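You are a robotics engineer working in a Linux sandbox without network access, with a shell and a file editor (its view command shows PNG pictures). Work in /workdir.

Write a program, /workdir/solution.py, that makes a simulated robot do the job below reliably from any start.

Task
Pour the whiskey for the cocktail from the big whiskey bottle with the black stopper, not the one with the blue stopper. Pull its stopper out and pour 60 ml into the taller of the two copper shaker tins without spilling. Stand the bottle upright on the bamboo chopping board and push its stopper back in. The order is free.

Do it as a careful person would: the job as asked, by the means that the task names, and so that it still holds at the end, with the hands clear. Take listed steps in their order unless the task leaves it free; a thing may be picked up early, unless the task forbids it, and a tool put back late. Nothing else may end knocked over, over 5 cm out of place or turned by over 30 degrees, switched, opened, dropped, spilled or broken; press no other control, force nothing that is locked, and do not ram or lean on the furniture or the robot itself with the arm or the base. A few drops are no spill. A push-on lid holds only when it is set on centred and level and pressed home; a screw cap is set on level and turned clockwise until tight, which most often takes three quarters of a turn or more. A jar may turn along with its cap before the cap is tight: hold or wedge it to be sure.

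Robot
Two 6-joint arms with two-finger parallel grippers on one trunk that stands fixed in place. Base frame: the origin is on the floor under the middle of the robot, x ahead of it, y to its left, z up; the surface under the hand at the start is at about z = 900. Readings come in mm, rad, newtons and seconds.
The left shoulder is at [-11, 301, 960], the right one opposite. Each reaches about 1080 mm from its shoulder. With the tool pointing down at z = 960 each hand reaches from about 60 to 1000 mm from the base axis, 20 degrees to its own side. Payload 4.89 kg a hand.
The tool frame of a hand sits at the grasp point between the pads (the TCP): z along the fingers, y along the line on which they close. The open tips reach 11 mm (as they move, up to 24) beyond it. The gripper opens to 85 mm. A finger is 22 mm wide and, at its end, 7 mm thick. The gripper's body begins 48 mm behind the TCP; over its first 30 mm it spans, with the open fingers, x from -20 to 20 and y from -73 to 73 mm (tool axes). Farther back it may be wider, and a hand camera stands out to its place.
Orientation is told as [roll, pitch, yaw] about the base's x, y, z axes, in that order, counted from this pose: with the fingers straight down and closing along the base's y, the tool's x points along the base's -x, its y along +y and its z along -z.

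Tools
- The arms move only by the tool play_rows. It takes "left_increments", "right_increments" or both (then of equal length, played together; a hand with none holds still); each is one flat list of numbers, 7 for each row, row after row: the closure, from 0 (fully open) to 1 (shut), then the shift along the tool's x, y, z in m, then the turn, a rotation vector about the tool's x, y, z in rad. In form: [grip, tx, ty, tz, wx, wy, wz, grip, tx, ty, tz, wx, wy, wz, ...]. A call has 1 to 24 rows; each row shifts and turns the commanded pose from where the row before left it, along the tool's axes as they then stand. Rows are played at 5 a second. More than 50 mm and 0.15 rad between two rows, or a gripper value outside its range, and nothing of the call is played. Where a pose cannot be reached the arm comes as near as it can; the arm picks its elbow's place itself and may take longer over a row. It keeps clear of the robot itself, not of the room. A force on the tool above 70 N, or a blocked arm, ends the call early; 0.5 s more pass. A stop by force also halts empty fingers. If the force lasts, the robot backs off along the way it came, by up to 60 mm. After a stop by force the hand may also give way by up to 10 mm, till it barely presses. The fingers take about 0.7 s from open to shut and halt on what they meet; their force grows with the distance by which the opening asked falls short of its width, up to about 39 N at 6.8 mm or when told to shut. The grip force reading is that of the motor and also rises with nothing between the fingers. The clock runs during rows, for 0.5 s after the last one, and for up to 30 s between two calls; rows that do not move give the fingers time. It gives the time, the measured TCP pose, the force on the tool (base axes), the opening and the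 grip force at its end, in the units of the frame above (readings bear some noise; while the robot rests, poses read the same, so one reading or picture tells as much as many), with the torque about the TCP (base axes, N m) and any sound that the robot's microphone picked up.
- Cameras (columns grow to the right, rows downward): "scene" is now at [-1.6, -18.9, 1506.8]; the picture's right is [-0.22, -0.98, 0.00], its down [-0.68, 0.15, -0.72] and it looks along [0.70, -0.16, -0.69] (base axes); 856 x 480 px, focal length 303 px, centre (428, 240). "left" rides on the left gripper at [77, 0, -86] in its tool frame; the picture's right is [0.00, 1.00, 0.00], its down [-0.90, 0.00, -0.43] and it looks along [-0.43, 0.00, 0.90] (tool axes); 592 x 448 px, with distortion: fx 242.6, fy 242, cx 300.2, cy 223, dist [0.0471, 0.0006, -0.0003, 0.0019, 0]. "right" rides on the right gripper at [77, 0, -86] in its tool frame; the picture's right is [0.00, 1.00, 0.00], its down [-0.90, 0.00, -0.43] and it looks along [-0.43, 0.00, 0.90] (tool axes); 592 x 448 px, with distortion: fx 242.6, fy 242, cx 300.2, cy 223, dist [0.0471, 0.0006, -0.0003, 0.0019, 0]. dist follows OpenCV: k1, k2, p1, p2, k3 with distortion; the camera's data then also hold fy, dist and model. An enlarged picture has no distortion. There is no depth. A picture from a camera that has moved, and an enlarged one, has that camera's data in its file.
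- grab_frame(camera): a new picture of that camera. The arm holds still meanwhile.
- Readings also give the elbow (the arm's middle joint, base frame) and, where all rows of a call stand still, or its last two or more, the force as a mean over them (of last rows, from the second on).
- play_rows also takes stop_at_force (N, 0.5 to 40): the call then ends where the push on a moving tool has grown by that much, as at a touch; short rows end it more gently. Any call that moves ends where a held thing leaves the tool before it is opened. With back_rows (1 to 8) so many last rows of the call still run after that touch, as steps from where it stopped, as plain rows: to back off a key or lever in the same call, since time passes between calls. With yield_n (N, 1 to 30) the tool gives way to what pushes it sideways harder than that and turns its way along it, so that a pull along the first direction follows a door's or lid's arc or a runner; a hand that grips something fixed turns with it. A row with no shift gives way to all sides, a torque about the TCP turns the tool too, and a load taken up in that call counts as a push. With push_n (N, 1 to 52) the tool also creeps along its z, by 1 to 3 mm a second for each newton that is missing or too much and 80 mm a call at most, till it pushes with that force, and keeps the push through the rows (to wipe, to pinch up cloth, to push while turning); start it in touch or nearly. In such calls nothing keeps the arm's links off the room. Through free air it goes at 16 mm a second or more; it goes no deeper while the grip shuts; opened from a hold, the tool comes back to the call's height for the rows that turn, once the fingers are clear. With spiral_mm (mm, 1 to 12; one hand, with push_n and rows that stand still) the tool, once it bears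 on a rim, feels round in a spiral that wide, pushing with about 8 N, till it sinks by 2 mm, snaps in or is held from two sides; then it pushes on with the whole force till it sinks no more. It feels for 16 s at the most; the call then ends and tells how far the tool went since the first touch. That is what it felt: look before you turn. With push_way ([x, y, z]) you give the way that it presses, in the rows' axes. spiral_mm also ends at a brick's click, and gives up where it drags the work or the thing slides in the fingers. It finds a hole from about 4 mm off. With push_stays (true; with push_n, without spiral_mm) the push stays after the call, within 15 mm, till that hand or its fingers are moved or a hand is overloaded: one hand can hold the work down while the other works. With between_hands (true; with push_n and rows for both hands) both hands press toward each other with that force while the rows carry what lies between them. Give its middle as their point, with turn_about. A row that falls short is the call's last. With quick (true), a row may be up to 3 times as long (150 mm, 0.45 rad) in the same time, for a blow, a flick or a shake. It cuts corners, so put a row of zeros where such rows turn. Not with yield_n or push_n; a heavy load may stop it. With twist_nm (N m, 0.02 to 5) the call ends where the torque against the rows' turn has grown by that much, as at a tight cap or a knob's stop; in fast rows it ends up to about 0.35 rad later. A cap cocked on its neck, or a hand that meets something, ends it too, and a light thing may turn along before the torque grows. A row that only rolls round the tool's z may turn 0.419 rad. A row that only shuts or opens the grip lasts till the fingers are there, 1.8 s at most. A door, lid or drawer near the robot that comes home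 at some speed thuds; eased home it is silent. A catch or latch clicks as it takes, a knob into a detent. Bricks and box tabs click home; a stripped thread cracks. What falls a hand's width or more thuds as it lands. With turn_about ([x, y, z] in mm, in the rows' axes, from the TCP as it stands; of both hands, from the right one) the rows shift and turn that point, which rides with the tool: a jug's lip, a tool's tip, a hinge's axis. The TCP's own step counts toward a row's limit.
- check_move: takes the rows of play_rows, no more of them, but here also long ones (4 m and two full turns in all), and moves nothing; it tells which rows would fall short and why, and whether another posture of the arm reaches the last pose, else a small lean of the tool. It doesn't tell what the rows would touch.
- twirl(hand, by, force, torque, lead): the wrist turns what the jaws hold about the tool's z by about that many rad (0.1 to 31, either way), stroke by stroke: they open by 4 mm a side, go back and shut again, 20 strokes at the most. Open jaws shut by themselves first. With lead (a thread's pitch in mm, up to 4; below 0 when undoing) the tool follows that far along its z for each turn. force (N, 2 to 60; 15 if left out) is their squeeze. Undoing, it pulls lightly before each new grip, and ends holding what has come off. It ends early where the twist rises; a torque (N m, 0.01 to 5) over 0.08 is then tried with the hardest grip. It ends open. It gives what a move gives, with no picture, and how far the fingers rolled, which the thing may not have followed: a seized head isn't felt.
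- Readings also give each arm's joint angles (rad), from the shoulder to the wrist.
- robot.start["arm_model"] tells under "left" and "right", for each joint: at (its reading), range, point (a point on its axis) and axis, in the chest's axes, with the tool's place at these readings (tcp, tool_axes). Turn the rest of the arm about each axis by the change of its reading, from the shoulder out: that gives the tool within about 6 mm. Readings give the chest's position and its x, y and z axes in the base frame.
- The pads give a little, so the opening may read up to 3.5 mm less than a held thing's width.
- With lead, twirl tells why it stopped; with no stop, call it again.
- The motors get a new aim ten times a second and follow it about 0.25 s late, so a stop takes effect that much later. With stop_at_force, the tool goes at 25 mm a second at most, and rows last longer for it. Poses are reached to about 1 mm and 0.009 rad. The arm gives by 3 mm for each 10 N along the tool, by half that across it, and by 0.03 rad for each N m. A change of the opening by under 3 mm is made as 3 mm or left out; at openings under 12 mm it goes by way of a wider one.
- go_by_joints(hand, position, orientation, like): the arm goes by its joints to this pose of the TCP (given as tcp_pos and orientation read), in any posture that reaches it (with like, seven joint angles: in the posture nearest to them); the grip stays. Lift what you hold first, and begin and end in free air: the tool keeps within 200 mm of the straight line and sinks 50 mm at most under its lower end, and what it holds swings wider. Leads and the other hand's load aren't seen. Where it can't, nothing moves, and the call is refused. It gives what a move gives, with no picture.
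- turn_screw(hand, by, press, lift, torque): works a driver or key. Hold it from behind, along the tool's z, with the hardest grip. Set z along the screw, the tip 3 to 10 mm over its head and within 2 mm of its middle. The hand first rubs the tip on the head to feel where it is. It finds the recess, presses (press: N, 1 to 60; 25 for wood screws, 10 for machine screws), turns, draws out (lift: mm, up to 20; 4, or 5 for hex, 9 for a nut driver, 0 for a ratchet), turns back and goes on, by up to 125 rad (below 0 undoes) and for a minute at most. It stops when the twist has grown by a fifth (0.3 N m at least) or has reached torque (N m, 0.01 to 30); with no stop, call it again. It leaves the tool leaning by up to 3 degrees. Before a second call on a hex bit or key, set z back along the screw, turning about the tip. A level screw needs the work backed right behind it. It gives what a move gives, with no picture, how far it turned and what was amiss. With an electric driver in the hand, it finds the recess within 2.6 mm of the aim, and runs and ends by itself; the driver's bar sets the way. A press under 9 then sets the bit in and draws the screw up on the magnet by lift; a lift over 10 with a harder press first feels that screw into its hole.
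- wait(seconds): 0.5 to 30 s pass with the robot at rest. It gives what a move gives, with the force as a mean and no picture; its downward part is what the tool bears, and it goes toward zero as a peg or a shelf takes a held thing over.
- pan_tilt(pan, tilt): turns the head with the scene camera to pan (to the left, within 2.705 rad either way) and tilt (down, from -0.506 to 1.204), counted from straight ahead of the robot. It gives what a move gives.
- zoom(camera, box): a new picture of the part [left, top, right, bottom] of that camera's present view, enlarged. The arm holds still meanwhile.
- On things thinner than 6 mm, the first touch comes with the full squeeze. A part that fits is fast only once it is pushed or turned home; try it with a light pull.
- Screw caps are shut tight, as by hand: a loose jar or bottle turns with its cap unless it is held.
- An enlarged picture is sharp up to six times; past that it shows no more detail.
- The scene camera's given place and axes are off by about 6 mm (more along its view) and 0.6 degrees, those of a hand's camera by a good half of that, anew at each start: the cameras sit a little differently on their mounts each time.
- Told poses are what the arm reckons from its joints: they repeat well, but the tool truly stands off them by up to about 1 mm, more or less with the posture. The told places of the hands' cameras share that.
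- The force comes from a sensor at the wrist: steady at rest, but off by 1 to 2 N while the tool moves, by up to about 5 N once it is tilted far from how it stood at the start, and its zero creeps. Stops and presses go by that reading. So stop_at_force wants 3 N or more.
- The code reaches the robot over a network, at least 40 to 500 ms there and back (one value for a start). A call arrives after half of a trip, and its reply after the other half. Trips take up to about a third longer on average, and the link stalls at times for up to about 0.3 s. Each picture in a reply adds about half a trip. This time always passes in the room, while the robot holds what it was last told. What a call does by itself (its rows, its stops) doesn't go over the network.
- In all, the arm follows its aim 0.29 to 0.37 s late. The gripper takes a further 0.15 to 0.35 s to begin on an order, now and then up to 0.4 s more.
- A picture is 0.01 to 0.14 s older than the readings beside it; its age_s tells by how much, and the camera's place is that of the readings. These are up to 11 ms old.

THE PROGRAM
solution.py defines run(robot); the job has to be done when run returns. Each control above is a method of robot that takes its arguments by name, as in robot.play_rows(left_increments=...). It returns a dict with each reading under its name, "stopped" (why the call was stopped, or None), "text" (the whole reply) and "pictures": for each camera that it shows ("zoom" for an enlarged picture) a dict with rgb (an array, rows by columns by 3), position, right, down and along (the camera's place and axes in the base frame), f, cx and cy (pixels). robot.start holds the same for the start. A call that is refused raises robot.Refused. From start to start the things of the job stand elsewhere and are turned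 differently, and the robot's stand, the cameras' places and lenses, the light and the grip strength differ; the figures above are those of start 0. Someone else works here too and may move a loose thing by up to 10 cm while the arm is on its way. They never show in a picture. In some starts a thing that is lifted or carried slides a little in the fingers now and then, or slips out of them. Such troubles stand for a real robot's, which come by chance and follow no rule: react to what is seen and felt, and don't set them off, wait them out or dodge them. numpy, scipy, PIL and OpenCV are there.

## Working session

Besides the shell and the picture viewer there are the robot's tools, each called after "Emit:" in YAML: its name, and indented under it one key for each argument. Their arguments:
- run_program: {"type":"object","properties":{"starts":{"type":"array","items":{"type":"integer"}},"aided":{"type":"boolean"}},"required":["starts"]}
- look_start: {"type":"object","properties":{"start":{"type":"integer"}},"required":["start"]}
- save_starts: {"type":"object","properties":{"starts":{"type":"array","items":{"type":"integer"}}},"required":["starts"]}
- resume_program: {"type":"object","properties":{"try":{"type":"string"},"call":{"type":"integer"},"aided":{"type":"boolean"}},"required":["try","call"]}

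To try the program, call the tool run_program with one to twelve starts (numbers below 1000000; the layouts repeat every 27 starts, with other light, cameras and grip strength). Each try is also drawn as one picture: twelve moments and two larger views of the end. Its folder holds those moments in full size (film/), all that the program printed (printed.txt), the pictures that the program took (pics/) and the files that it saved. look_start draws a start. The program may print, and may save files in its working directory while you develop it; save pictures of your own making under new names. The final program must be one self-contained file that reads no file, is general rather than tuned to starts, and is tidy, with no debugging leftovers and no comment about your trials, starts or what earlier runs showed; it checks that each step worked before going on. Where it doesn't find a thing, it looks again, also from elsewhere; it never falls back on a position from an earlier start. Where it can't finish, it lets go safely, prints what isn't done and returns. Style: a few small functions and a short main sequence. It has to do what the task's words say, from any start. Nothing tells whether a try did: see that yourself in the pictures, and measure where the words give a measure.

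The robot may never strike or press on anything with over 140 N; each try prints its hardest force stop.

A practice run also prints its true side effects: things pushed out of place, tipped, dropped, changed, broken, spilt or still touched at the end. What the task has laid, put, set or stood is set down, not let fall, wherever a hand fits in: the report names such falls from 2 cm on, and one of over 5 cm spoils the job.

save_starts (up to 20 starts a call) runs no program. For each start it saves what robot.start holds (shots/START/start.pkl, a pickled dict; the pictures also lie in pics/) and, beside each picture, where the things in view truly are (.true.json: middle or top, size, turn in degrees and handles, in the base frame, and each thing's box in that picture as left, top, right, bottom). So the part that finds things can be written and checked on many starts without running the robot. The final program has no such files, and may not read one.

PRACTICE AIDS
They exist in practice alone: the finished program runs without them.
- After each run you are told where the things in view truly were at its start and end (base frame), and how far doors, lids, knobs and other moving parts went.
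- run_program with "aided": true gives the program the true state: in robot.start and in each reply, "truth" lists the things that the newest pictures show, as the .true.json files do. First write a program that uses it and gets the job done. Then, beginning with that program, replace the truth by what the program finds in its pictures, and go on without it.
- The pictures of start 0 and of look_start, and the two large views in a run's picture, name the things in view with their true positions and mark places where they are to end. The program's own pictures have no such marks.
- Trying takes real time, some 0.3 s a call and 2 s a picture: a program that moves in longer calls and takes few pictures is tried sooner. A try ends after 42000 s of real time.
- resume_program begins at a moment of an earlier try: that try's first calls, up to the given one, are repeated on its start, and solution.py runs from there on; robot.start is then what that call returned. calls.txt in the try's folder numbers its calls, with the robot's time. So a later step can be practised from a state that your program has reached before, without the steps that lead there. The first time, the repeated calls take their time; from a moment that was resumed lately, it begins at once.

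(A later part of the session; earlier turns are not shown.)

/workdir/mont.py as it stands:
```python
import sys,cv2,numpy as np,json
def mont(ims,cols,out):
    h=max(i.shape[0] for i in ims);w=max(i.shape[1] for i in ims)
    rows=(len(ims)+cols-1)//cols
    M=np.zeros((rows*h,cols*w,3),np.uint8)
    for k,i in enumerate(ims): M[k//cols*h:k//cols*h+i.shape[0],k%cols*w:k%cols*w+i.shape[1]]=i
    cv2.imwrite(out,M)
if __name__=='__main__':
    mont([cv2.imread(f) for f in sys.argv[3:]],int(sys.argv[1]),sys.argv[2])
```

```bash
cd /workdir && cat src/b_vision.py
```

```text
# ---------------------------------------------------------------- pictures

def pixels(picture, points):
    offset = np.asarray(points, float) - picture["position"]
    depth = np.maximum(offset @ picture["along"], 1.0)
    x, y = offset @ picture["right"] / depth, offset @ picture["down"] / depth
    if "dist" in picture:
        k1, k2, p1, p2, _ = picture["dist"]
        r2 = x * x + y * y
        bulge = 1 + r2 * (k1 + r2 * k2)
        x, y = (x * bulge + 2 * p1 * x * y + p2 * (r2 + 2 * x * x),
                y * bulge + 2 * p2 * x * y + p1 * (r2 + 2 * y * y))
    return picture["cx"] + picture["f"] * x, picture["cy"] + picture.get("fy", picture["f"]) * y


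def sample(picture, image, points):
    """The values of an image of the picture's size at a grid of points in the room."""
    u, v = pixels(picture, points)
    return cv2.remap(image, u.astype(np.float32), v.astype(np.float32), cv2.INTER_LINEAR)


def grid(origin, across, columns, down, rows):
    return origin + np.asarray(columns)[None, :, None] * across + np.asarray(rows)[:, None, None] * down


def level_grid(xs, ys, height):
    return grid(UP * height, heading(0), xs, heading(90), ys)


def sideways(picture, points):
    """The level direction square to the camera's line of sight, to its left."""
    left = np.cross(UP, points - picture["position"])
    return left / np.linalg.norm(left, axis=-1, keepdims=True)


def ramp(values, low, high):
    return np.clip((values - low) / (high - low), 0, 1).astype(np.float32)


def tints(colour):
    """How far each pixel has each of the colours that tell the things apart, 0 to 1."""
    red, green, blue = np.moveaxis(colour, -1, 0)
    total = red + green + blue + 0.08
    out = {"green": ramp((green - red) / total, 0.02, 0.10) * ramp((green - blue) / total, -0.05, -0.01),
           "blue": ramp((blue - green) / total, 0.04, 0.12),
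           "amber": ramp((red - blue) / total, 0.10, 0.34),
           "white": ramp(colour.min(-1), 0.45, 0.7)}
    out["black"] = ramp(colour.max(-1), 0.45, 0.28) * (1 - out["blue"]) * (1 - out["amber"])
    return out


class Cameras:
    """Takes pictures and adds "colour", balanced so that the marble top is white."""

    def __init__(self, robot):
        self.robot, self.white, self.last = robot, {}, {}
        for name, picture in robot.start["pictures"].items():
            rgb = picture["rgb"].reshape(-1, 3).astype(np.float32)
            rgb = rgb[rgb.max(1) < 252]
            self.white[name] = np.median(rgb[rgb.min(1) >= np.percentile(rgb.min(1), 85)], axis=0)

    def balanced(self, name, picture):
        return dict(picture, colour=picture["rgb"].astype(np.float32) / self.white[name])

    def look(self, name):
        self.last[name] = self.balanced(name, self.robot.grab_frame(camera=name)["pictures"][name])
        return self.last[name]

    def turn_head(self, target):
        x, y, z = np.asarray(target) - UP * 1550
        self.robot.pan_tilt(pan=float(np.arctan2(y, x)), tilt=float(np.arctan2(-z, np.hypot(x, y))))
        return self.look("scene")

    def zoom(self, name, target, span):
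        """An enlargement, span mm high at target. The camera stands as at its last look."""
        picture = self.last[name]
        size = np.array(picture["rgb"].shape[1::-1])
        share = span / np.linalg.norm(target - picture["position"]) * picture["f"] / size[1]
        half = size / 2 * np.clip(share, 1 / 6, 0.9)
        middle = np.clip(pixels(picture, target), half, size - half)
        box = [int(n) for n in (*(middle - half), *(middle + half))]
        return self.balanced(name, self.robot.zoom(camera=name, box=box)["pictures"]["zoom"])


# ---------------------------------------------------------------- finding things

# What a bottle looks like from the side, part by part: its tint, its height,
# offsets from the axis where that tint is, and offsets where it is not.
RYE = [("black", 268, (-11, 0, 11), (-28, 28)), ("green", 232, (-10, 0, 10), (-24, 24))]
WHEAT = [("blue", 268, (-11, 0, 11), (-28, 28)), ("blue", 232, (-10, 0, 10), (-24, 24))]
BITTERS = [("black", 164, (-8, 0, 8), (-24, 24)), ("black", 112, (-16, 0, 16), (-36, 36)),
           ("white", 50, (-14, 0, 14), ())]


def find_bottle(picture, parts):
    """Roughly where the foot of such a bottle stands on the counter, or None."""
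    feet = level_grid(np.arange(350, 1100, 5.0), np.arange(-500, 350, 3.0), COUNTER_Z)
    left, tint, score = sideways(picture, feet), tints(picture["colour"]), 1
    for name, height, inside, outside in parts:
        shown = [sample(picture, tint[name], feet + UP * height + left * offset) for offset in inside + outside]
        part = np.mean(shown[:len(inside)], axis=0) - sum(shown[len(inside):]) / 2.5
        score = score * np.clip(part + 0.1 * (name == "white"), 0, 1) ** (1 / len(parts))
    score = cv2.GaussianBlur(score, (0, 0), 1.0)
    return feet[np.unravel_index(score.argmax(), score.shape)] if score.max() > 0.4 else None


def span_of(profile, places, level):
    """The first and the last place where the profile passes level."""
    above = np.flatnonzero(profile > level)
    if len(above) == 0 or above[0] == 0 or above[-1] == len(profile) - 1:
        return None
    return np.array([np.interp(level, profile[[outer, inner]], places[[outer, inner]])
                     for outer, inner in ((above[0] - 1, above[0]), (above[-1] + 1, above[-1]))])


def find_band(picture, near, reach, stoppered=False):
    """The middle and the width of the neck's band as seen in the upright plane through near."""
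    left = sideways(picture, near)
    across, heights = np.arange(-reach, reach, 0.33), np.arange(-55, 75, 0.33)
    colour = sample(picture, picture["colour"], grid(near, left, across, UP, heights))
    tint = tints(cv2.GaussianBlur(colour, (0, 0), 1))
    mask = cv2.morphologyEx((tint["green"] > 0.5).astype(np.uint8), cv2.MORPH_OPEN, np.ones((5, 5)))
    mask = cv2.morphologyEx(mask, cv2.MORPH_CLOSE, np.ones((13, 13)))
    found = []
    for x, y, w, h, area in cv2.connectedComponentsWithStats(mask)[2][1:]:
        if not (45 < w < 170 and 0.4 < h / w < 1.0 and area > 0.6 * w * h) or min(x, y) < 10:
            continue
        head = tint["black"][y + h // 2 + w: y + h // 2 + int(1.25 * w), x:x + w]
        if stoppered and (head.size == 0 or head.mean() < 0.5):
            continue
        columns, rows = slice(x - 10, x + w + 10), slice(y - 10, y + h + 10)
        excess = np.maximum(colour[rows, columns, 1] - colour[rows, columns, 0], 0) * (tint["green"][rows, columns] > 0)
        wide = np.percentile(excess, 75, axis=0)
        tall = np.percentile(excess[:, 10 + w // 5:10 + w - w // 5], 75, axis=1)
        sides = span_of(wide, across[columns], 0.4 * np.median(wide[10:-10]))
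        ends = span_of(tall, heights[rows], 0.5 * np.median(tall[10:-10]))
        if sides is not None and ends is not None:
            found.append((near + left * sides.mean() + UP * ends.mean(), sides[1] - sides[0]))
    return min(found, key=lambda band: np.linalg.norm(band[0] - near), default=None)


def find_outline(picture, foot, heights):
    """The bottle's right and left edge between those heights, as offsets from its axis."""
    across = np.arange(-72, 72, 0.25)
    strip = sample(picture, picture["colour"],
                   grid(foot, sideways(picture, foot), across, UP, np.arange(*heights)))
    profile = cv2.GaussianBlur(strip.mean(0, keepdims=True), (0, 0), 1.5)[0]
    edges = span_of(np.abs(np.gradient(profile, across, axis=0)).max(1), across, 0.025)
    if edges is None:
        raise Trouble("the bottle's outline is not to be seen")
    return edges


def find_level(picture, foot, edge):
    """The height of the whiskey, read just inside the bottle's right edge, beside the label."""
    left = sideways(picture, foot)
    heights = np.arange(40, 200, 0.1)
    front = foot + np.cross(UP, left) * (HALF_DEPTH - CORNER / 2)
    strip = sample(picture, picture["colour"], grid(front, left, 0.95 * edge + np.arange(1.5, 6.5, 0.25), UP, heights))
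    red, _, blue = np.moveaxis(strip, -1, 0)
    amber = ((red - blue) / (strip.sum(-1) + 0.3)).mean(1)
    step = np.argmax(np.cumsum(amber - (amber[:200].mean() + amber[-200:].mean()) / 2))
    if not 60 < step < len(heights) - 60 or amber[step - 50:step].mean() < amber[step:step + 50].mean() + 0.08:
        raise Trouble("the whiskey's level is not to be seen")
    below, above = amber[step - 45:step - 20].mean(), amber[step + 20:step + 45].mean()
    return foot[2] + heights[step - 20] + 0.1 * ramp(amber[step - 20:step + 20], above, below).sum()


def rim_scores(picture, middles):
    """How well a dark mouth of the tall tin's size and height shows at each of these places."""
    shade = np.log(cv2.GaussianBlur(picture["colour"].mean(-1), (0, 0), 0.6) + 0.05)
    seen = np.ones_like(shade)
    steps = []
    for way in map(heading, range(0, 360, 10)):
        outside, inside = middles + way * (TIN_RADIUS + 2), middles + way * (TIN_RADIUS - 4)
        step = sample(picture, shade, outside) - sample(picture, shade, inside)
        steps.append(ramp(step, 0, 0.8) * sample(picture, seen, outside))
    return np.mean(steps, axis=0)


def find_tin(picture, near, reach):
    """The middle of the tall tin's rim, or None."""
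    for half, step in ((reach, 3.0), (6, 0.5)):
        offsets = np.arange(-half, half + step, step)
        middles = level_grid(near[0] + offsets, near[1] + offsets, COUNTER_Z + TIN_HEIGHT)
        scores = cv2.GaussianBlur(rim_scores(picture, middles), (0, 0), 1 / step)
        near = middles[np.unravel_index(scores.argmax(), scores.shape)]
    return near if scores.max() > 0.55 else None


def find_board(picture):
    """Places on the board with room for the bottle's foot, their room, and what lies on the board."""
    step = 3.0
    places = level_grid(np.arange(290, 900, step), np.arange(-300, 550, step), BOARD_Z)
    colour = cv2.GaussianBlur(sample(picture, picture["colour"], places), (0, 0), 1.5) + 0.03
    red, green, blue = np.moveaxis(colour, -1, 0)
    wood = ((blue < 0.6 * red) & (green > 0.55 * red) & (green < 0.85 * red) & (red > 0.4)).astype(np.uint8)
    count, labels, stats, _ = cv2.connectedComponentsWithStats(cv2.morphologyEx(wood, cv2.MORPH_OPEN, np.ones((9, 9))))
    if count < 2 or stats[1:, 4].max() * step ** 2 < 40000:
        return None
    board = labels == 1 + stats[1:, 4].argmax()
    hues = np.log(np.dstack([red, (green / red) ** 3, blue / red]))
    bare = board & (np.abs(hues - np.median(hues[board], axis=0)).max(-1) < 0.3)
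    whole = cv2.fillConvexPoly(np.zeros_like(wood), cv2.convexHull(cv2.findNonZero(board.astype(np.uint8))), 1)
    clutter = (cv2.erode(whole, np.ones((11, 11))) > 0) & ~bare
    clutter = cv2.morphologyEx(clutter.astype(np.uint8), cv2.MORPH_OPEN, np.ones((3, 3))) > 0
    room = cv2.distanceTransform(((whole > 0) & ~clutter).astype(np.uint8), cv2.DIST_L2, 5) * step
    roomy = room[::3, ::3] > 60
    return places[::3, ::3][roomy], room[::3, ::3][roomy], places[::3, ::3][clutter[::3, ::3]]
```

```bash
cd /workdir && cat src/c_steps.py src/z_debug.py
```

```text
# ---------------------------------------------------------------- moving the bottle

SIDE_GRIP = pose([-15, 0, 105], 0, 20)      # the left hand on the bottle's body
SHOW_AT = np.array([470.0, 0.0, 1440.0])    # the bottle's foot before the head camera


class Scene:
    """The robot, and what is known of the things."""

    def __init__(self, robot):
        self.left, self.right = Hand(robot, "left"), Hand(robot, "right")
        self.cameras = Cameras(robot)
        self.neighbours = []    # feet of the other bottles
        self.foot = None        # where the bottle stands, or last stood
        self.azimuth = None     # of its wide side, once it stands on the board
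        self.hold = None        # its pose in the left hand
        self.seat = None        # the right hand's pose on the bottle while it has the stopper
        self.tin = None
        self.poured = 0.0


def off_line(points, start, way, length):
    """How far the points lie, seen from above, from the line that runs from start along way."""
    offset = (np.asarray(points) - start)[..., :2]
    along = np.clip(offset @ way[:2], 0, length)
    return np.linalg.norm(offset - along[..., None] * way[:2], axis=-1)


def survey(scene):
    """Find the three bottles with the head camera, else with the left hand's."""
    cameras = scene.cameras
    scene.left.move(raised(scene.left.aim, max(1330 - scene.left.aim[2, 3], 0)), pose([380, 330, 1330], 0, 90))
    for y in (-100, 150, -350, None):
        if y is None:
            scene.left.move(pose([480, 150, 1400], -35, 60))
            picture = cameras.look("left")
        else:
            target = np.array([700, y, 1090])
            cameras.turn_head(target)
            picture = cameras.zoom("scene", target, 560)
        scene.foot = find_bottle(picture, RYE)
        others = [find_bottle(picture, parts) for parts in (WHEAT, BITTERS)]
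        scene.neighbours = [foot for foot in others if foot is not None]
        if scene.foot is not None:
            return
    raise Trouble("the bottle with the black stopper is not to be seen")


def sight_bottle(scene):
    """Look at the neck with the left hand's camera. Returns how far the bottle stands off."""
    picture = scene.cameras.look("left")
    near, eye = scene.foot + UP * BAND_Z, picture["position"]
    for reach in (170, 50):
        if reach == 50:
            picture = scene.cameras.zoom("left", near + UP * 12, 120)
        band = find_band(picture, near, reach, stoppered=scene.seat is None)
        if band is None:
            raise Trouble("the bottle's neck is not to be seen")
        near = eye + (band[0] - eye) * BAND_WIDTH / band[1]
    before, scene.foot = scene.foot, np.array([near[0], near[1], scene.foot[2]])
    return np.linalg.norm(scene.foot - before)


def neck_grip(foot, azimuth, pitch):
    return drawn_back(pose(foot + UP * 232, azimuth, pitch), 4)


def plan_neck_grip(scene):
    """The azimuth and pitch of a grip that is in reach and keeps clear of the other bottles."""
    def cost(azimuth):
        room = off_line([*scene.neighbours, np.zeros(3)], scene.foot, -heading(azimuth), 250).min()
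        return abs(azimuth + 45) - 3 * min(room, 115)

    for azimuth in sorted(range(-85, -4, 10), key=cost)[:4]:
        for pitch in (30, 22, 15):
            grip = neck_grip(scene.foot, azimuth, pitch)
            if scene.left.reaches(drawn_back(grip, 170), drawn_back(grip, -8), raised(grip, 40)):
                return azimuth, pitch
    raise Trouble("the bottle is out of reach")


def lift_by_neck(scene):
    """Close in on the neck, looking on the way, and lift the bottle over everything."""
    left = scene.left
    left.jaws(70)
    for _ in range(5):
        azimuth, pitch = plan_neck_grip(scene)
        for distance, allowed in ((170, 25), (60, 15)):
            left.move(drawn_back(neck_grip(scene.foot, azimuth, pitch), distance))
            if sight_bottle(scene) > allowed:
                break
        else:
            break
    else:
        raise Trouble("the bottle does not stay in its place")
    grip = neck_grip(scene.foot, azimuth, pitch)
    left.move(drawn_back(grip, 45))
    if left.feel(grip, 6, speed=5):
        raise Trouble("the hand met something on its way to the neck")
    left.jaws(0)
    if not left.holds(NECK_GAP):
        raise Trouble("the fingers missed the neck")
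    scene.hold = np.linalg.inv(grip) @ pose(scene.foot, azimuth)
    left.move(raised(grip, 25), speed=8)
    if not left.holds(NECK_GAP):
        raise Trouble("the bottle slipped out")
    height = next((h for h in (300, 200, 120, 70) if left.reaches(raised(grip, h))), 35)
    left.move(raised(grip, height), pose(UP * 310 - heading(azimuth) * 160 * (height < 300)) @ grip, speed=25)


def carry(scene, *places, speed=28.0):
    """Move the held bottle through these poses of its own."""
    gap = scene.left.gap
    scene.left.move(*(place @ np.linalg.inv(scene.hold) for place in places), speed=speed)
    if not scene.left.holds(gap):
        raise Trouble("the bottle slipped out")


def measure_turn(scene):
    """The angle from the hand's azimuth to the bottle's wide side, from three outlines."""
    foot, turns, misfit = SHOW_AT - UP * 110, np.arange(-90.0, 90.0), 0
    scene.cameras.turn_head(SHOW_AT)
    for azimuth in (-35, -65, -95):
        carry(scene, pose(foot, azimuth))
        picture = scene.cameras.zoom("scene", foot + UP * 120, 330)
        width = np.ptp(find_outline(picture, foot, (35, 110)))
        left = sideways(picture, foot)
        slant = np.radians(azimuth + turns) - np.arctan2(left[1], left[0])
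        half = (HALF_WIDTH - CORNER) * np.abs(np.cos(slant)) + (HALF_DEPTH - CORNER) * np.abs(np.sin(slant)) + CORNER
        misfit = misfit + (2 * half - width) ** 2
    if misfit.min() > 150:
        raise Trouble("the bottle's outline does not fit its shape")
    return turns[misfit.argmin()]


def choose_place(scene, turn):
    """A free place on the board, the azimuth for the grip on the body there, and that of the neck grip."""
    for y in (100, 300, -100):
        board = find_board(scene.cameras.turn_head([550, y, BOARD_Z]))
        if board is not None and len(board[0]):
            break
    else:
        raise Trouble("no free place is to be seen on the chopping board")
    places, room, clutter = board
    options = []
    for azimuth in range(-80, -14, 5):
        neck_azimuth = (azimuth - turn + 125) % 180 - 125
        strain = abs(azimuth + 45) * 0.1 + max(abs(neck_azimuth + 35) - 50, 0) * 1.5
        for place, free in zip(places, room):
            lane = off_line([*clutter, np.zeros(3)], place, -heading(azimuth), 300).min()
            worth = min(free, 80) + min(lane, 60) - strain - 0.05 * abs(place[0] - 480)
            options.append((worth, place, azimuth, neck_azimuth))
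    return max(options, key=lambda option: option[0])[1:]


def set_down(scene, place):
    """Lower the held bottle on to the board till it bears, and let it go."""
    left = scene.left
    carry(scene, raised(place, 140), raised(place, 28), speed=22)
    left.rest()
    if not left.feel(raised(place, -20) @ np.linalg.inv(scene.hold), 5, speed=2):
        raise Trouble("the board was not felt under the bottle")
    left.jaws(85)
    scene.foot, scene.hold = place[:3, 3], None


def body_view(foot, azimuth):
    """Where the left hand waits and looks before it takes the body."""
    return pose(foot, azimuth) @ pose([-105, 0, 110]) @ SIDE_GRIP


def bring_to_board(scene):
    """Stand the bottle on the board with a narrow side toward the left hand."""
    lift_by_neck(scene)
    place, azimuth, neck_azimuth = choose_place(scene, measure_turn(scene))
    carry(scene, pose(place + UP * 300, neck_azimuth))
    set_down(scene, pose(place, neck_azimuth))
    scene.azimuth = azimuth
    scene.left.move(drawn_back(scene.left.aim, 110),
                    *(body_view(place, a) for a in np.linspace(neck_azimuth, azimuth, 5)))


def take_body(scene):
    """Grip the standing bottle across its thickness."""
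    left = scene.left
    left.move(body_view(scene.foot, scene.azimuth))
    if sight_bottle(scene) > 15:
        raise Trouble("the bottle has been moved")
    bottle = pose(scene.foot, scene.azimuth)
    left.move(drawn_back(bottle, 85) @ SIDE_GRIP, drawn_back(bottle, 62) @ SIDE_GRIP)
    left.feel(bottle @ SIDE_GRIP, 5, speed=4)
    if np.linalg.norm((left.at - bottle @ SIDE_GRIP)[:3, 3]) > 6:
        raise Trouble("the hand met something on its way to the body")
    left.jaws(0)
    if not left.holds(BODY_GAP):
        raise Trouble("the fingers do not lie flat on the bottle")
    scene.hold = np.linalg.inv(left.at) @ bottle


# ---------------------------------------------------------------- the stopper

def draw_stopper(scene):
    right, bottle = scene.right, scene.left.at @ scene.hold
    grip = bottle @ pose([0, 0, STOPPER_TOP + 3], 0, 90)
    right.move(raised(grip, 130), raised(grip, 35))
    if right.feel(grip, 6, speed=5):
        raise Trouble("the hand met something on its way to the stopper")
    right.jaws(0)
    if not right.holds(STOPPER_GAP):
        raise Trouble("the fingers missed the stopper")
    scene.seat = np.linalg.inv(bottle) @ right.at
    right.move(raised(grip, 45), speed=3)
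    if not right.holds(STOPPER_GAP):
        raise Trouble("the stopper slipped out of the fingers")
    right.move(raised(grip, 130))


def push_stopper(scene):
    right, bottle = scene.right, scene.left.at @ scene.hold
    seat = bottle @ scene.seat
    right.move(raised(seat, 130), raised(seat, 28))
    right.rest()
    right.feel(raised(seat, -2), 5, speed=2)
    if right.at[2, 3] - seat[2, 3] > 12:
        right.play([right.aim] * 3, push_n=20, spiral_mm=6)
    right.play([right.aim] * 10, push_n=48)
    right.jaws(70)
    scene.seat = None
    right.move(raised(seat, 130))


# ---------------------------------------------------------------- pouring

FLOW_ML_PER_DEGREE = 15.0


def flow_tilt(ullage):
    """The tilt at which whiskey starts to run when its level stands that far below the band."""
    return 78.9 + (ullage - 85.5) / 5.25


def read_bottle(scene):
    """Hold the bottle up. Returns the level's depth below the band and the bottle's pose as seen."""
    carry(scene, pose(SHOW_AT, -90))
    scene.cameras.turn_head(SHOW_AT + UP * 110)
    scene.left.rest()
    bottle = scene.left.at @ scene.hold
    foot, neck = bottle[:3, 3], (bottle @ [0, 0, BAND_Z, 1])[:3]
    picture = scene.cameras.zoom("scene", foot + UP * 135, 330)
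    left = sideways(picture, foot)
    band = find_band(picture, neck + np.cross(UP, left) * BAND_WIDTH / 2, 60)
    if band is None:
        raise Trouble("the bottle's neck is not to be seen")
    edges = find_outline(picture, foot, (25, 60))
    lean = (band[0] - foot) @ left - edges.mean()
    tilt = np.degrees(-lean / (BAND_Z - 42))
    level = find_level(picture, foot, edges[0] + 0.45 * lean)
    seen = pose([neck[0], band[0][1], band[0][2]], -90, tilt) @ pose(-UP * BAND_Z)
    return band[0][2] - level, seen


def watch_tin(scene):
    """Find the tin with the right hand's camera. Returns how far it stands off."""
    tin = find_tin(scene.cameras.look("right"), scene.tin, 150)
    if tin is None:
        raise Trouble("the tall shaker tin is not to be seen")
    before, scene.tin = scene.tin, tin
    return np.linalg.norm(tin - before)


def go_to_tin(scene):
    """Find the tin and bring the right hand, which watches it, to its far side."""
    for y in (-250, -450, -50):
        scene.tin = find_tin(scene.cameras.turn_head([480, y, 1000]), [520, -280], 330)
        if scene.tin is not None:
            scene.right.move(raised(scene.right.aim, 40), pose(scene.tin + [60, -190, 250], 0, 90))
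            watch_tin(scene)
            return
    raise Trouble("the tall shaker tin is not to be seen")


def over_tin(scene, azimuth, tilt):
    """The bottle's pose with its neck just over the tin's rim."""
    return pose(scene.tin - heading(azimuth) * TIN_RADIUS + UP * 28, azimuth, tilt) @ pose(-UP * (MOUTH_Z - 34))


def pour_once(scene, start, beyond):
    """Tip the bottle for a moment that far beyond the tilt at which it starts to run."""
    ready = start - 8
    for _ in range(4):
        azimuth = max((-90, -75, -60, -45), key=lambda a: min(
            off_line([*scene.neighbours, np.zeros(3)], scene.tin, -heading(a), 270).min(), 90))
        carry(scene, raised(over_tin(scene, azimuth, 50), 190))
        if watch_tin(scene) < 10:
            carry(scene, raised(over_tin(scene, azimuth, ready - 3), 50), over_tin(scene, azimuth, ready), speed=16)
            if watch_tin(scene) < 6:
                break
    else:
        raise Trouble("the tin does not stay in its place")
    rise = (1 - np.cos(np.linspace(0, np.pi, 7)[1:])) / 2
    tilts = ready + (start + beyond - ready) * np.r_[rise, np.ones(12), 1 - rise]
    scene.left.play([over_tin(scene, azimuth, tilt) @ np.linalg.inv(scene.hold) for tilt in tilts])
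    carry(scene, raised(over_tin(scene, azimuth, ready - 3), 50), raised(over_tin(scene, azimuth, 50), 190), speed=20)


def pour(scene):
    """Pour in portions, each sized from the level that the one before has left."""
    carry(scene, pose(scene.foot + UP * 25, scene.azimuth), speed=8)
    carry(scene, pose(scene.foot + UP * 200, scene.azimuth))
    full, seen = read_bottle(scene)
    # The first reading tells how far the head camera is off; later ones, how the bottle has slid.
    grip_point = np.array([0, 0, SIDE_GRIP[2, 3], 1])
    camera_error = pose(((scene.left.at @ scene.hold - seen) @ grip_point)[:3])
    ullage, late = full, 0.0
    for _ in range(8):
        scene.hold = np.linalg.inv(scene.left.at) @ camera_error @ seen
        missing = WANTED_ML - scene.poured
        if missing < 3:
            return
        portion = missing if missing < 25 else 0.75 * missing
        pour_once(scene, flow_tilt(ullage) + late, portion / FLOW_ML_PER_DEGREE)
        before, (ullage, seen) = ullage, read_bottle(scene)
        scene.poured = (ullage - full) * ML_PER_MM
        late += (portion - (ullage - before) * ML_PER_MM) / FLOW_ML_PER_DEGREE
    raise Trouble("the whiskey does not run")


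# ---------------------------------------------------------------- the job

def run(robot):
    scene = Scene(robot)
    scene.right.move(pose([470, -470, 1380], 0, 90))
    survey(scene)
    bring_to_board(scene)
    take_body(scene)
    draw_stopper(scene)
    go_to_tin(scene)
    pour(scene)
    carry(scene, pose(scene.foot + UP * 300, scene.azimuth))
    set_down(scene, pose(scene.foot, scene.azimuth))
    scene.left.move(drawn_back(pose(scene.foot, scene.azimuth), 85) @ SIDE_GRIP)
    take_body(scene)
    push_stopper(scene)
    scene.left.jaws(85)
    scene.left.move(drawn_back(pose(scene.foot, scene.azimuth), 85) @ SIDE_GRIP, body_view(scene.foot, scene.azimuth))
    sight_bottle(scene)


# ======== development only
np.set_printoptions(precision=1, suppress=True, linewidth=200)
import traceback
class Spy:
    def __init__(s, robot):
        s.robot, s.start, s.n, s.truth, s.r = robot, robot.start, 0, {}, dict(robot.start)
        s.Refused = robot.Refused; s.fresh = {}
    def __getattr__(s, name):
        def call(**kw):
            r = getattr(s.robot, name)(**kw); s.n += 1
            if 'time' in r: s.r = r
            s.fresh = {}
            for t in r.get('truth', []):
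                k = t['name']
                if k == 'cork stopper' and abs((t['yaw'] - 142)) < 1 and t['centre'][2] == 1158: continue
                s.truth[k] = s.fresh[k] = t
            extra = {k: v for k, v in r.items() if not k.startswith(('left_', 'right_', 'left j', 'right j', 'chest', 'head', 'time', 'text', 'pictures', 'truth', 'taken', 'every')) and v is not None and 'times;' not in k and name != 'check_move'}
            opts = {k: v for k, v in kw.items() if 'increments' not in k} if name == 'play_rows' else {}
            if extra or opts:
                h = 'left' if 'left_increments' in kw else 'right'
                print(f'   #{s.n} t={s.r["time"]} {name} {opts} {h}', r.get(h + '_tcp_pos'), 'F', r.get(h + '_force'), 'gap', r.get(h + '_finger_gap'), str(extra)[:330])
            if name == 'grab_frame' or name == 'zoom':
                for k, h in (('rye whiskey bottle', 'left'), ('cork stopper', 'right')):
                    H = getattr(SC[0], h) if SC else None
                    if k in s.fresh and H is not None and H.closure == 1 and name == 'zoom' or (k in s.fresh and H is not None and H.closure == 1 and kw['camera'] == 'right'):
                        t = s.fresh[k]; print(f'   #{s.n} t={s.r["time"]} in {h}', (np.linalg.inv(H.at) @ [*t['centre'], 1])[:3], 'tilt', t['tilt'], 'gap', H.gap)
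            return r
        return call
SC = []; SPY = []
def _trace(name, after=None):
    f = globals()[name]
    def g(*a, **k):
        n0 = SPY[0].n; out = f(*a, **k)
        print(f'{name} #{n0}-{SPY[0].n} t={SPY[0].r["time"]}', after(out, *a) if after else '')
        return out
    globals()[name] = g
def _err(k, p):
    t = SPY[0].truth.get(k)
    return None if t is None or p is None else (np.array(p) - t['centre'])[:2]
def _rye():
    t = SPY[0].truth.get('rye whiskey bottle'); return t and (t['centre'], t['yaw'], t['tilt'])
_init = Scene.__init__
def _i(self, robot): _init(self, robot); SC.append(self)
Scene.__init__ = _i
_trace('survey', lambda o, s: ('err', _err('rye whiskey bottle', s.foot), s.neighbours))
_trace('sight_bottle', lambda o, s: (round(float(o), 1), 'err', _err('rye whiskey bottle', s.foot), _rye()))
_trace('plan_neck_grip', lambda o, s: o)
_trace('lift_by_neck', lambda o, s: (s.left.force, s.left.gap))
_trace('measure_turn', lambda o, s: (o, 'true', _rye() and (_rye()[1] + 95 + 90) % 180 - 90, 'F', s.left.force))
_trace('choose_place', lambda o, s, t: o)
_trace('take_body', lambda o, s: (s.left.gap, s.left.force))
_trace('draw_stopper', lambda o, s: (s.seat[:3, 3], s.right.gap))
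_trace('watch_tin', lambda o, s: (round(float(o), 1), 'err', _err('large copper shaker tin', s.tin)))
_trace('read_bottle', lambda o, s: ('ullage', round(float(o[0]), 2), 'seen-nominal', (o[1] - s.left.at @ s.hold)[:3, 3], 'tilt', round(float(np.degrees(-o[1][1, 2])), 2), 'F', s.left.force))
_trace('push_stopper')
_trace('set_down')
_outline = find_outline
def find_outline(*a):
    o = _outline(*a); print('      outline', o, round(float(np.ptp(o)), 1)); return o
_pour_once = pour_once
def pour_once(scene, start, beyond):
    print('pour_once start', round(start, 2), 'beyond', round(beyond, 2), 'poured', round(scene.poured, 1))
    if DRY:
        _pour_once(scene, min(start, 78) - 3, -7.9); globals()['WANTED_ML'] = -100
    else: _pour_once(scene, start, beyond)
_run = run
def run(robot):
    SPY.append(Spy(robot))
    try: _run(SPY[0])
    except Exception: traceback.print_exc(file=__import__('sys').stdout)
    print('poured', round(SC[0].poured, 1), _rye(), SPY[0].truth.get('cork stopper'))
```

```bash
cd /workdir && cat t1.py t2.py dev.py && ls runs shots/2 shots/2/pics
```

```text
import pickle,sys,time
from dev import truth,mont
exec(open('src/a_base.py').read()+open('src/b_vision.py').read())
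np.set_printoptions(precision=0,suppress=True,linewidth=200)
class R: pass
ims=[]
for s in range(30):
    r=R(); r.start=pickle.load(open(f'shots/{s}/start.pkl','rb')); c=Cameras(r); T=truth(s)
    p=c.balanced('scene',r.start['pictures']['scene']); q=c.balanced('right',r.start['pictures']['right'])
    e=lambda a,b: None if a is None else (a-b)[:2]
    t0=time.time()
    b=find_board(p)
    print(s,c.white['scene'],c.white['left'],c.white['right'],'rye',e(find_bottle(p,RYE),T['rye']),'wheat',e(find_bottle(p,WHEAT),T['wheat']),'bit',e(find_bottle(p,BITTERS),T['bitters']),'tin',e(find_tin(p,[500,-300],330),T['tin']),e(find_tin(q,[500,-300],330),T['tin']),'board',b and (len(b[0]),len(b[2])),round(time.time()-t0,1))
    im=sample(p,p['rgb'],level_grid(np.arange(-190,190,2.)+T['board'][0],np.arange(-220,220,2.)+T['board'][1],918))[...,::-1].copy()
    for P,col in ((b[0],(0,255,0)),(b[2],(255,0,0))):
        for x in P: cv2.circle(im,(int((x[0]-T['board'][0]+190)/2),int((x[1]-T['board'][1]+220)/2)),1,col,-1)
    ims.append(im)
mont(ims,10,'tmp/m1.png')
from dev import pic
exec(open('src/a_base.py').read()+open('src/b_vision.py').read())
np.set_printoptions(precision=2,suppress=True,linewidth=200)
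def P(f,w):
    p=pic(f); p['colour']=p['rgb'].astype(np.float32)/np.float32(w); return p
for k in [108,133,156,179,202,225,247,269,290]:
    p=P(f'runs/008_start13/pics/{k}_zoom',[206,204,203]); foot=np.array([430,-17,1400.]); left=sideways(p,foot)
    b=find_band(p,foot+UP*(BAND_Z-10)+np.cross(UP,left)*13.7,60); e=find_outline(p,foot,(25,60)); lean=(b[0]-foot)@left-e.mean()
    print(k,b,e,np.degrees(-lean/195).round(2),round(b[0][2]-find_level(p,foot,e[0]+.45*lean),2))
for k,c in ((5,[840,-114,900]),(8,[840,-114,900]),(34,[514,9,918]),(37,[514,9,918])):
    p=P(f'runs/004_start13/pics/{k:03d}_left',[239,232,230]); print(k,find_band(p,np.array(c)+UP*BAND_Z,170,True))
import json,cv2,numpy as np,glob
from mont import mont
np.set_printoptions(precision=2,suppress=True,linewidth=200)
def pic(f):
    f=f.rsplit('.',1)[0] if f.endswith('.png') else f
    d=json.load(open(f+'.json')); p={k:(np.array(v) if isinstance(v,list) else v) for k,v in d.items()}
    p['rgb']=cv2.imread(f+'.png')[...,::-1].copy(); return p
def proj(pic,P):
    d=np.asarray(P,float)-pic['position']; z=d@pic['along']
    x,y=d@pic['right']/z,d@pic['down']/z
    if 'dist' in pic:
        k1,k2,p1,p2,k3=pic['dist']; r=x*x+y*y; s=1+r*(k1+r*(k2+r*k3))
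        x,y=x*s+2*p1*x*y+p2*(r+2*x*x),y*s+p1*(r+2*y*y)+2*p2*x*y
    return np.stack([pic['cx']+pic['f']*x,pic['cy']+pic.get('fy',pic['f'])*y],-1)
def sample(pic,P,img=None):
    uv=proj(pic,P).astype(np.float32)
    return cv2.remap(pic['rgb'] if img is None else img,uv[...,0],uv[...,1],cv2.INTER_LINEAR)
def truth(s):
    d={}
    for c in ['scene','left','right']:
        for t in json.load(open(f'/workdir/shots/{s}/pics/000_{c}.true.json'))['things']: d.setdefault(t['name'],t)
    o=d['part-peeled orange']['centre']; sh=np.array([o[0]-541,o[1]-137,0.])
    return dict(rye=np.array(d['rye whiskey bottle']['centre']),yaw=d['rye whiskey bottle']['yaw'],tin=np.array(d['large copper shaker tin']['centre']),shift=sh,wheat=sh+[754,-258,1029],bitters=sh+[570,-195,984],board=sh+[528,93,918])
runs:
003_start13
004_start13
005_start13
006_start13
007_start13
008_start13

shots/2:
pics
start.pkl

shots/2/pics:
000_left.json
000_left.png
000_left.true.json
000_right.json
000_right.png
000_right.true.json
000_scene.json
000_scene.png
000_scene.true.json
```

Emit:
run_program:
  starts: [13,2]
  aided: true

```text
start 13: the program ran to its end; ended at 167 s after 91 calls; force stops 0; side effects: whiskey rye is still touched; picture: runs/009_start13/film.png
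truly, at the start (base frame, mm): rye whiskey bottle middle [840.0, -114.0, 1029.0], turned 85.0 degrees; large copper shaker tin middle [450.0, -285.0, 988.0], turned -125.0 degrees; chopping board top [578.0, 93.0, 918.0], turned 88.0 degrees; bitters cap middle [620.0, -195.0, 1062.0], turned 112.0 degrees; bitters bottle middle [620.0, -195.0, 984.0], turned 112.0 degrees; torn orange end middle [532.0, -117.0, 917.0], turned 90.0 degrees; cork stopper middle [804.0, -258.0, 1158.0], turned 142.0 degrees; part-peeled orange middle [591.0, 138.0, 955.0], turned 90.0 degrees; half-lifted orange peel middle [618.0, 113.0, 968.0], turned 90.0 degrees; gilt glass mug middle [637.0, -394.0, 946.0], turned 18.0 degrees; gilt rocks glass middle [485.0, -500.0, 946.0], turned 110.0 degrees
truly, at the end (base frame, mm): rye whiskey bottle middle [503.0, -3.0, 1048.0], turned 135.0 degrees; large copper shaker tin middle [450.0, -285.0, 988.0], turned -125.0 degrees; chopping board top [578.0, 93.0, 918.0], turned 88.0 degrees; cork stopper middle [503.0, -3.0, 1176.0], turned 134.0 degrees; bamboo chopping board middle [578.0, 93.0, 909.0], turned 88.0 degrees; half-lifted orange peel middle [618.0, 113.0, 968.0], turned 90.0 degrees; torn orange end middle [532.0, -117.0, 917.0], turned 90.0 degrees; part-peeled orange middle [591.0, 138.0, 955.0], turned 90.0 degrees; orange peel middle [651.0, 102.0, 923.0]; bitters cap middle [620.0, -195.0, 1062.0], turned 112.0 degrees; bitters bottle middle [620.0, -195.0, 984.0], turned 112.0 degrees; wheat whiskey bottle middle [804.0, -258.0, 1029.0], turned 142.0 degrees; cork stopper middle [804.0, -258.0, 1158.0], turned 142.0 degrees; gilt glass mug middle [637.0, -394.0, 946.0], turned 18.0 degrees
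truly, parts that move: syrup pump slides from 0 (shut) to 13 (open) mm: -0 at the start, -0 to -0 on the way, -0 at the end
 0 gap 34.9
watch_tin #65-66 t=109.2 (1.1, 'err', array([-1.,  0.]))
   #73 t=123.6 in left [15.6 -0.3 31.7] tilt 0 gap 57.0
   #73 t=123.6 in right [19.  -0.6 10.3] tilt 0 gap 34.9
      outline [-67.2  39. ] 106.2
read_bottle #68-73 t=123.6 ('ullage', 85.65, 'seen-nominal', array([  1.1, -14. ,   7.6]), 'tilt', 0.11, 'F', array([  2.3,  -0.8, -11.1]))
   #77 t=135.3 play_rows {'stop_at_force': 5} left [485.9, 15.3, 1023.3] F [3.5, -1.1, -8.7] gap 57.0 {'stopped': "stopped in row 17 (left hand): the force on the tool changed by as much as was asked; the commanded pose now lies on the row's line, as far along as the tool got", 'stopped in row 17 (left hand)': "the force on the tool changed by as much as was asked; the commanded pose now lies on the row's line, as far along as t
set_down #74-78 t=136.9 
   #82 t=140.5 in right [19.  -0.6  9.3] tilt 0 gap 34.9
sight_bottle #80-82 t=140.5 (1.5, 'err', array([-5.7,  7. ]), ([503.0, -3.0, 1047.0], 135.0, 0))
   #84 t=147.1 play_rows {'stop_at_force': 5} left [486.8, 14.5, 1023.1] F [2.4, -1.1, -0.5] gap 85.1 {}
take_body #79-85 t=149.6 (57.3, array([ 2.4, -1.2, -0.1]))
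   #88 t=159.3 play_rows {'stop_at_force': 5} right [497.2, 4.2, 1195.7] F [-0.9, -0.4, 0.9] gap 34.9 {'stopped': "stopped in row 16 (right hand): the force on the tool changed by as much as was asked; the commanded pose now lies on the row's line, as far along as the tool got", 'stopped in row 16 (right hand)': "the force on the tool changed by as much as was asked; the commanded pose now lies on the row's line, as far along as
   #89 t=161.9 play_rows {'push_n': 48} right [496.9, 3.4, 1180.3] F [-3.6, 0.2, 37.7] gap 34.6 {'heard': 'snap'}
Traceback (most recent call last):
  File "solution.py", line 764, in run
    try: _run(SPY[0])
         ~~~~^^^^^^^^
  File "solution.py", line 690, in run
    push_stopper(scene)
    ~~~~~~~~~~~~^^^^^^^
  File "solution.py", line 728, in g
    n0 = SPY[0].n; out = f(*a, **k)
                         ~^^^^^^^^^
  File "solution.py", line 576, in push_stopper
    right.move(raised(seat, 130))
    ~~~~~~~~~~^^^^^^^^^^^^^^^^^^^
  File "solution.py", line 117, in move
    raise Trouble(f"the {self.side} hand did not get through ({stopped or 'out of reach'})")
<run_path>.Trouble: the right hand did not get through (out of reach)
poured 0.1 ([503.0, -4.0, 1048.0], 135.0, 0) {'name': 'cork stopper', 'centre': [503.0, -4.0, 1176.0], 'size': [35.0, 35.0, 32.0], 'yaw': 134.0, 'tilt': 0, 'foot_top_z': [1160.0, 1192.0]}

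start 2: the program ran to its end; ended at 15 s after 9 calls; force stops 0; side effects: none; picture: runs/009_start2/film.png
truly, at the start (base frame, mm): rye whiskey bottle middle [820.0, -132.0, 1029.0], turned -134.0 degrees; large copper shaker tin middle [465.0, -229.0, 988.0], turned -172.0 degrees; chopping board top [578.0, 92.0, 918.0], turned 88.0 degrees; bitters cap middle [620.0, -196.0, 1062.0], turned 112.0 degrees; part-peeled orange middle [591.0, 137.0, 955.0], turned 90.0 degrees; half-lifted orange peel middle [618.0, 113.0, 968.0], turned 90.0 degrees; torn orange end middle [532.0, -117.0, 917.0], turned 90.0 degrees; bitters bottle middle [620.0, -196.0, 984.0], turned 112.0 degrees; bamboo chopping board middle [578.0, 92.0, 909.0], turned 88.0 degrees
truly, at the end (base frame, mm): rye whiskey bottle middle [820.0, -132.0, 1029.0], turned -134.0 degrees; large copper shaker tin middle [465.0, -229.0, 988.0], turned -172.0 degrees; chopping board top [578.0, 92.0, 918.0], turned 88.0 degrees; half-lifted orange peel middle [618.0, 113.0, 968.0], turned 90.0 degrees; part-peeled orange middle [591.0, 137.0, 955.0], turned 90.0 degrees; bitters cap middle [620.0, -196.0, 1062.0], turned 112.0 degrees; bamboo chopping board middle [578.0, 92.0, 909.0], turned 88.0 degrees; torn orange end middle [532.0, -117.0, 917.0], turned 90.0 degrees; orange peel middle [651.0, 101.0, 923.0]; bitters bottle middle [620.0, -196.0, 984.0], turned 112.0 degrees; cork stopper middle [820.0, -132.0, 1158.0], turned -134.0 degrees; small copper shaker tin middle [475.0, -615.0, 964.0], turned 90.0 degrees; tall copper jigger middle [600.0, -565.0, 961.0], turned 90.0 degrees
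truly, parts that move: syrup pump slides from 0 (shut) to 13 (open) mm: -0 at the start, -0 to -0 on the way, -0 at the end
survey #1-5 t=7.9 ('err', array([-285.,   52.]), [array([ 780., -254.,  900.]), array([ 600., -194.,  900.])])
plan_neck_grip #6-7 t=10.3 (-45, 30)
Traceback (most recent call last):
  File "solution.py", line 764, in run
    try: _run(SPY[0])
         ~~~~^^^^^^^^
  File "solution.py", line 681, in run
    bring_to_board(scene)
    ~~~~~~~~~~~~~~^^^^^^^
  File "solution.py", line 521, in bring_to_board
    lift_by_neck(scene)
    ~~~~~~~~~~~~^^^^^^^
  File "solution.py", line 728, in g
    n0 = SPY[0].n; out = f(*a, **k)
                         ~^^^^^^^^^
  File "solution.py", line 437, in lift_by_neck
    if sight_bottle(scene) > allowed:
       ~~~~~~~~~~~~^^^^^^^
  File "solution.py", line 728, in g
    n0 = SPY[0].n; out = f(*a, **k)
                         ~^^^^^^^^^
  File "solution.py", line 405, in sight_bottle
    raise Trouble("the bottle's neck is not to be seen")
<run_path>.Trouble: the bottle's neck is not to be seen
poured 0.0 ([820.0, -132.0, 1029.0], -134.0, 0) {'name': 'cork stopper', 'centre': [820.0, -132.0, 1158.0], 'size': [35.0, 35.0, 32.0], 'yaw': -134.0, 'tilt': 0, 'foot_top_z': [1141.0, 1174.0]}
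```

```bash
cd /workdir && cat runs/009_start13/printed.txt | cut -c1-260; cat runs/009_start13/calls.txt | cut -c1-150 | tail -40; ls runs/009_start13 runs/009_start13/pics
```

```text
survey #1-5 t=7.0 ('err', array([ 10., -11.]), [array([ 815., -272.,  900.]), array([ 620., -203.,  900.])])
plan_neck_grip #6-7 t=8.8 (-45, 30)
sight_bottle #8-10 t=13.3 (25.1, 'err', array([-6.2,  8.2]), ([840.0, -114.0, 1029.0], 85.0, 0))
plan_neck_grip #10-11 t=13.3 (-45, 30)
sight_bottle #12-14 t=14.8 (0.3, 'err', array([-6. ,  8.4]), ([840.0, -114.0, 1029.0], 85.0, 0))
sight_bottle #15-17 t=16.9 (2.5, 'err', array([-4.4,  6.4]), ([840.0, -114.0, 1029.0], 85.0, 0))
   #19 t=21.3 play_rows {'stop_at_force': 6} left [832.8, -105.2, 1133.6] F [2.5, -0.5, -0.7] gap 70.4 {}
lift_by_neck #5-24 t=29.4 (array([  3. ,  -1.5, -12.3]), 29.1)
   #28 t=33.8 in left [ 61.9  -0.2 -85. ] tilt 0 gap 29.1
      outline [-63.   41.1] 104.1
   #30 t=36.1 in left [ 62.   -0.  -85.6] tilt 0 gap 29.1
      outline [-66.4  41. ] 107.3
   #32 t=38.5 in left [ 62.5   0.4 -85.5] tilt 0 gap 29.1
      outline [-63.6  31.4] 95.0
measure_turn #24-32 t=38.5 (np.float64(-49.0), 'true', -50.0, 'F', array([  1.3,  -0.1, -10.6]))
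choose_place #32-34 t=40.0 (array([497.,  -3., 918.]), -45, np.float64(4.0))
   #38 t=54.0 play_rows {'stop_at_force': 5} left [493.8, -3.1, 1152.6] F [3.1, -0.3, -8.8] gap 29.1 {'stopped': "stopped in row 17 (left hand): the force on the tool changed by as much as was asked; the commanded pose now lies on the row's line, as far along 
set_down #35-39 t=55.7 
sight_bottle #41-43 t=60.8 (7.9, 'err', array([-5.4,  7.7]), ([504.0, -3.0, 1047.0], 134.0, 0))
   #45 t=67.3 play_rows {'stop_at_force': 5} left [487.1, 15.8, 1023.3] F [2.8, -1.1, -0.7] gap 84.8 {}
take_body #40-46 t=69.6 (57.0, array([ 2.3, -1.3,  0.4]))
   #48 t=76.7 play_rows {'stop_at_force': 6} right [497.8, 4.6, 1194.4] F [0.0, 0.4, 0.9] gap 85.1 {}
   #50 t=83.4 play_rows {} right [497.6, 4.3, 1239.2] F [0.4, 0.0, -0.3] gap 34.9 {'heard': 'pop'}
draw_stopper #46-51 t=85.3 (array([ -0.5,  -1.1, 276.6]), 34.9)
   #55 t=91.5 in left [15.3 -0.6 32. ] tilt 0 gap 57.0
   #55 t=91.5 in right [18.  -0.6  9.3] tilt 0 gap 34.9
watch_tin #54-55 t=91.5 (13.8, 'err', array([ 0. , -0.5]))
   #62 t=102.1 in left [16.  -0.9 32.3] tilt 0 gap 57.0
   #62 t=102.1 in right [18.  -0.6  9.3] tilt 0 gap 34.9
      outline [-67.2  39.2] 106.3
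read_bottle #57-62 t=102.1 ('ullage', 85.62, 'seen-nominal', array([  0.4, -13.9,   7.4]), 'tilt', 0.17, 'F', array([  2.3,  -0.7, -10.8]))
pour_once start 78.92 beyond 3.0 poured 0.0
   #64 t=106.0 in left [15.  -0.7 32. ] tilt 50 gap 57.0
   #64 t=106.0 in right [19.  -0.6 10.3] tilt 0 gap 34.9
watch_tin #63-64 t=106.0 (0.0, 'err', array([ 0. , -0.5]))
   #66 t=109.2 in left [16.  -0.8 32.7] tilt 67 gap 57.0
   #66 t=109.2 in right [19.  -0.6 10.3] tilt 0 gap 34.9
watch_tin #65-66 t=109.2 (1.1, 'err', array([-1.,  0.]))
   #73 t=123.6 in left [15.6 -0.3 31.7] tilt 0 gap 57.0
   #73 t=123.6 in right [19.  -0.6 10.3] tilt 0 gap 34.9
      outline [-67.2  39. ] 106.2
read_bottle #68-73 t=123.6 ('ullage', 85.65, 'seen-nominal', array([  1.1, -14. ,   7.6]), 'tilt', 0.11, 'F', array([  2.3,  -0.8, -11.1]))
   #77 t=135.3 play_rows {'stop_at_force': 5} left [485.9, 15.3, 1023.3] F [3.5, -1.1, -8.7] gap 57.0 {'stopped': "stopped in row 17 (left hand): the force on the tool changed by as much as was asked; the commanded pose now lies on the row's line, as far along
set_down #74-78 t=136.9 
   #82 t=140.5 in right [19.  -0.6  9.3] tilt 0 gap 34.9
sight_bottle #80-82 t=140.5 (1.5, 'err', array([-5.7,  7. ]), ([503.0, -3.0, 1047.0], 135.0, 0))
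   #84 t=147.1 play_rows {'stop_at_force': 5} left [486.8, 14.5, 1023.1] F [2.4, -1.1, -0.5] gap 85.1 {}
take_body #79-85 t=149.6 (57.3, array([ 2.4, -1.2, -0.1]))
   #88 t=159.3 play_rows {'stop_at_force': 5} right [497.2, 4.2, 1195.7] F [-0.9, -0.4, 0.9] gap 34.9 {'stopped': "stopped in row 16 (right hand): the force on the tool changed by as much as was asked; the commanded pose now lies on the row's line, as far alon
   #89 t=161.9 play_rows {'push_n': 48} right [496.9, 3.4, 1180.3] F [-3.6, 0.2, 37.7] gap 34.6 {'heard': 'snap'}
Traceback (most recent call last):
  File "solution.py", line 764, in run
    try: _run(SPY[0])
         ~~~~^^^^^^^^
  File "solution.py", line 690, in run
    push_stopper(scene)
    ~~~~~~~~~~~~^^^^^^^
  File "solution.py", line 728, in g
    n0 = SPY[0].n; out = f(*a, **k)
                         ~^^^^^^^^^
  File "solution.py", line 576, in push_stopper
    right.move(raised(seat, 130))
    ~~~~~~~~~~^^^^^^^^^^^^^^^^^^^
  File "solution.py", line 117, in move
    raise Trouble(f"the {self.side} hand did not get through ({stopped or 'out of reach'})")
<run_path>.Trouble: the right hand did not get through (out of reach)
poured 0.1 ([503.0, -4.0, 1048.0], 135.0, 0) {'name': 'cork stopper', 'centre': [503.0, -4.0, 1176.0], 'size': [35.0, 35.0, 32.0], 'yaw': 134.0, 'tilt': 0, 'foot_top_z': [1160.0, 1192.0]}
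52 86.8 s pan_tilt
53 86.9 s grab_frame
54 91.5 s play_rows
55 91.5 s grab_frame
56 93.5 s play_rows
57 95.9 s play_rows
58 99.4 s play_rows
59 101.0 s pan_tilt
60 101.0 s grab_frame
61 102.1 s wait
62 102.2 s zoom
63 106.0 s play_rows
64 106.0 s grab_frame
65 109.2 s play_rows
66 109.3 s grab_frame
67 114.8 s play_rows
68 117.5 s play_rows
69 121.4 s play_rows
70 122.5 s pan_tilt
71 122.5 s grab_frame
72 123.6 s wait
73 123.7 s zoom
74 126.6 s play_rows
75 130.2 s play_rows
76 131.3 s wait
77 135.3 s play_rows
78 136.9 s play_rows
79 138.6 s play_rows
80 140.5 s play_rows
81 140.5 s grab_frame
82 140.7 s zoom
83 142.8 s play_rows
84 147.1 s play_rows
85 149.6 s play_rows
86 154.4 s play_rows
87 155.5 s wait
88 159.3 s play_rows
89 161.9 s play_rows
90 164.4 s play_rows
91 166.5 s play_rows
runs/009_start13:
calls.txt
film
film.png
pics
printed.txt
solution.py

runs/009_start13/pics:
000_left.json
000_left.png
000_right.json
000_right.png
000_scene.json
000_scene.png
005_scene.json
005_scene.png
006_zoom.json
006_zoom.png
011_left.json
011_left.png
012_zoom.json
012_zoom.png
015_left.json
015_left.png
016_zoom.json
016_zoom.png
018_left.json
018_left.png
019_zoom.json
019_zoom.png
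031_scene.json
031_scene.png
033_zoom.json
033_zoom.png
036_zoom.json
036_zoom.png
038_zoom.json
038_zoom.png
040_scene.json
040_scene.png
051_left.json
051_left.png
052_zoom.json
052_zoom.png
066_scene.json
066_scene.png
068_right.json
068_right.png
075_scene.json
075_scene.png
077_zoom.json
077_zoom.png
079_right.json
079_right.png
082_right.json
082_right.png
088_scene.json
088_scene.png
090_zoom.json
090_zoom.png
100_left.json
100_left.png
101_zoom.json
101_zoom.png
```

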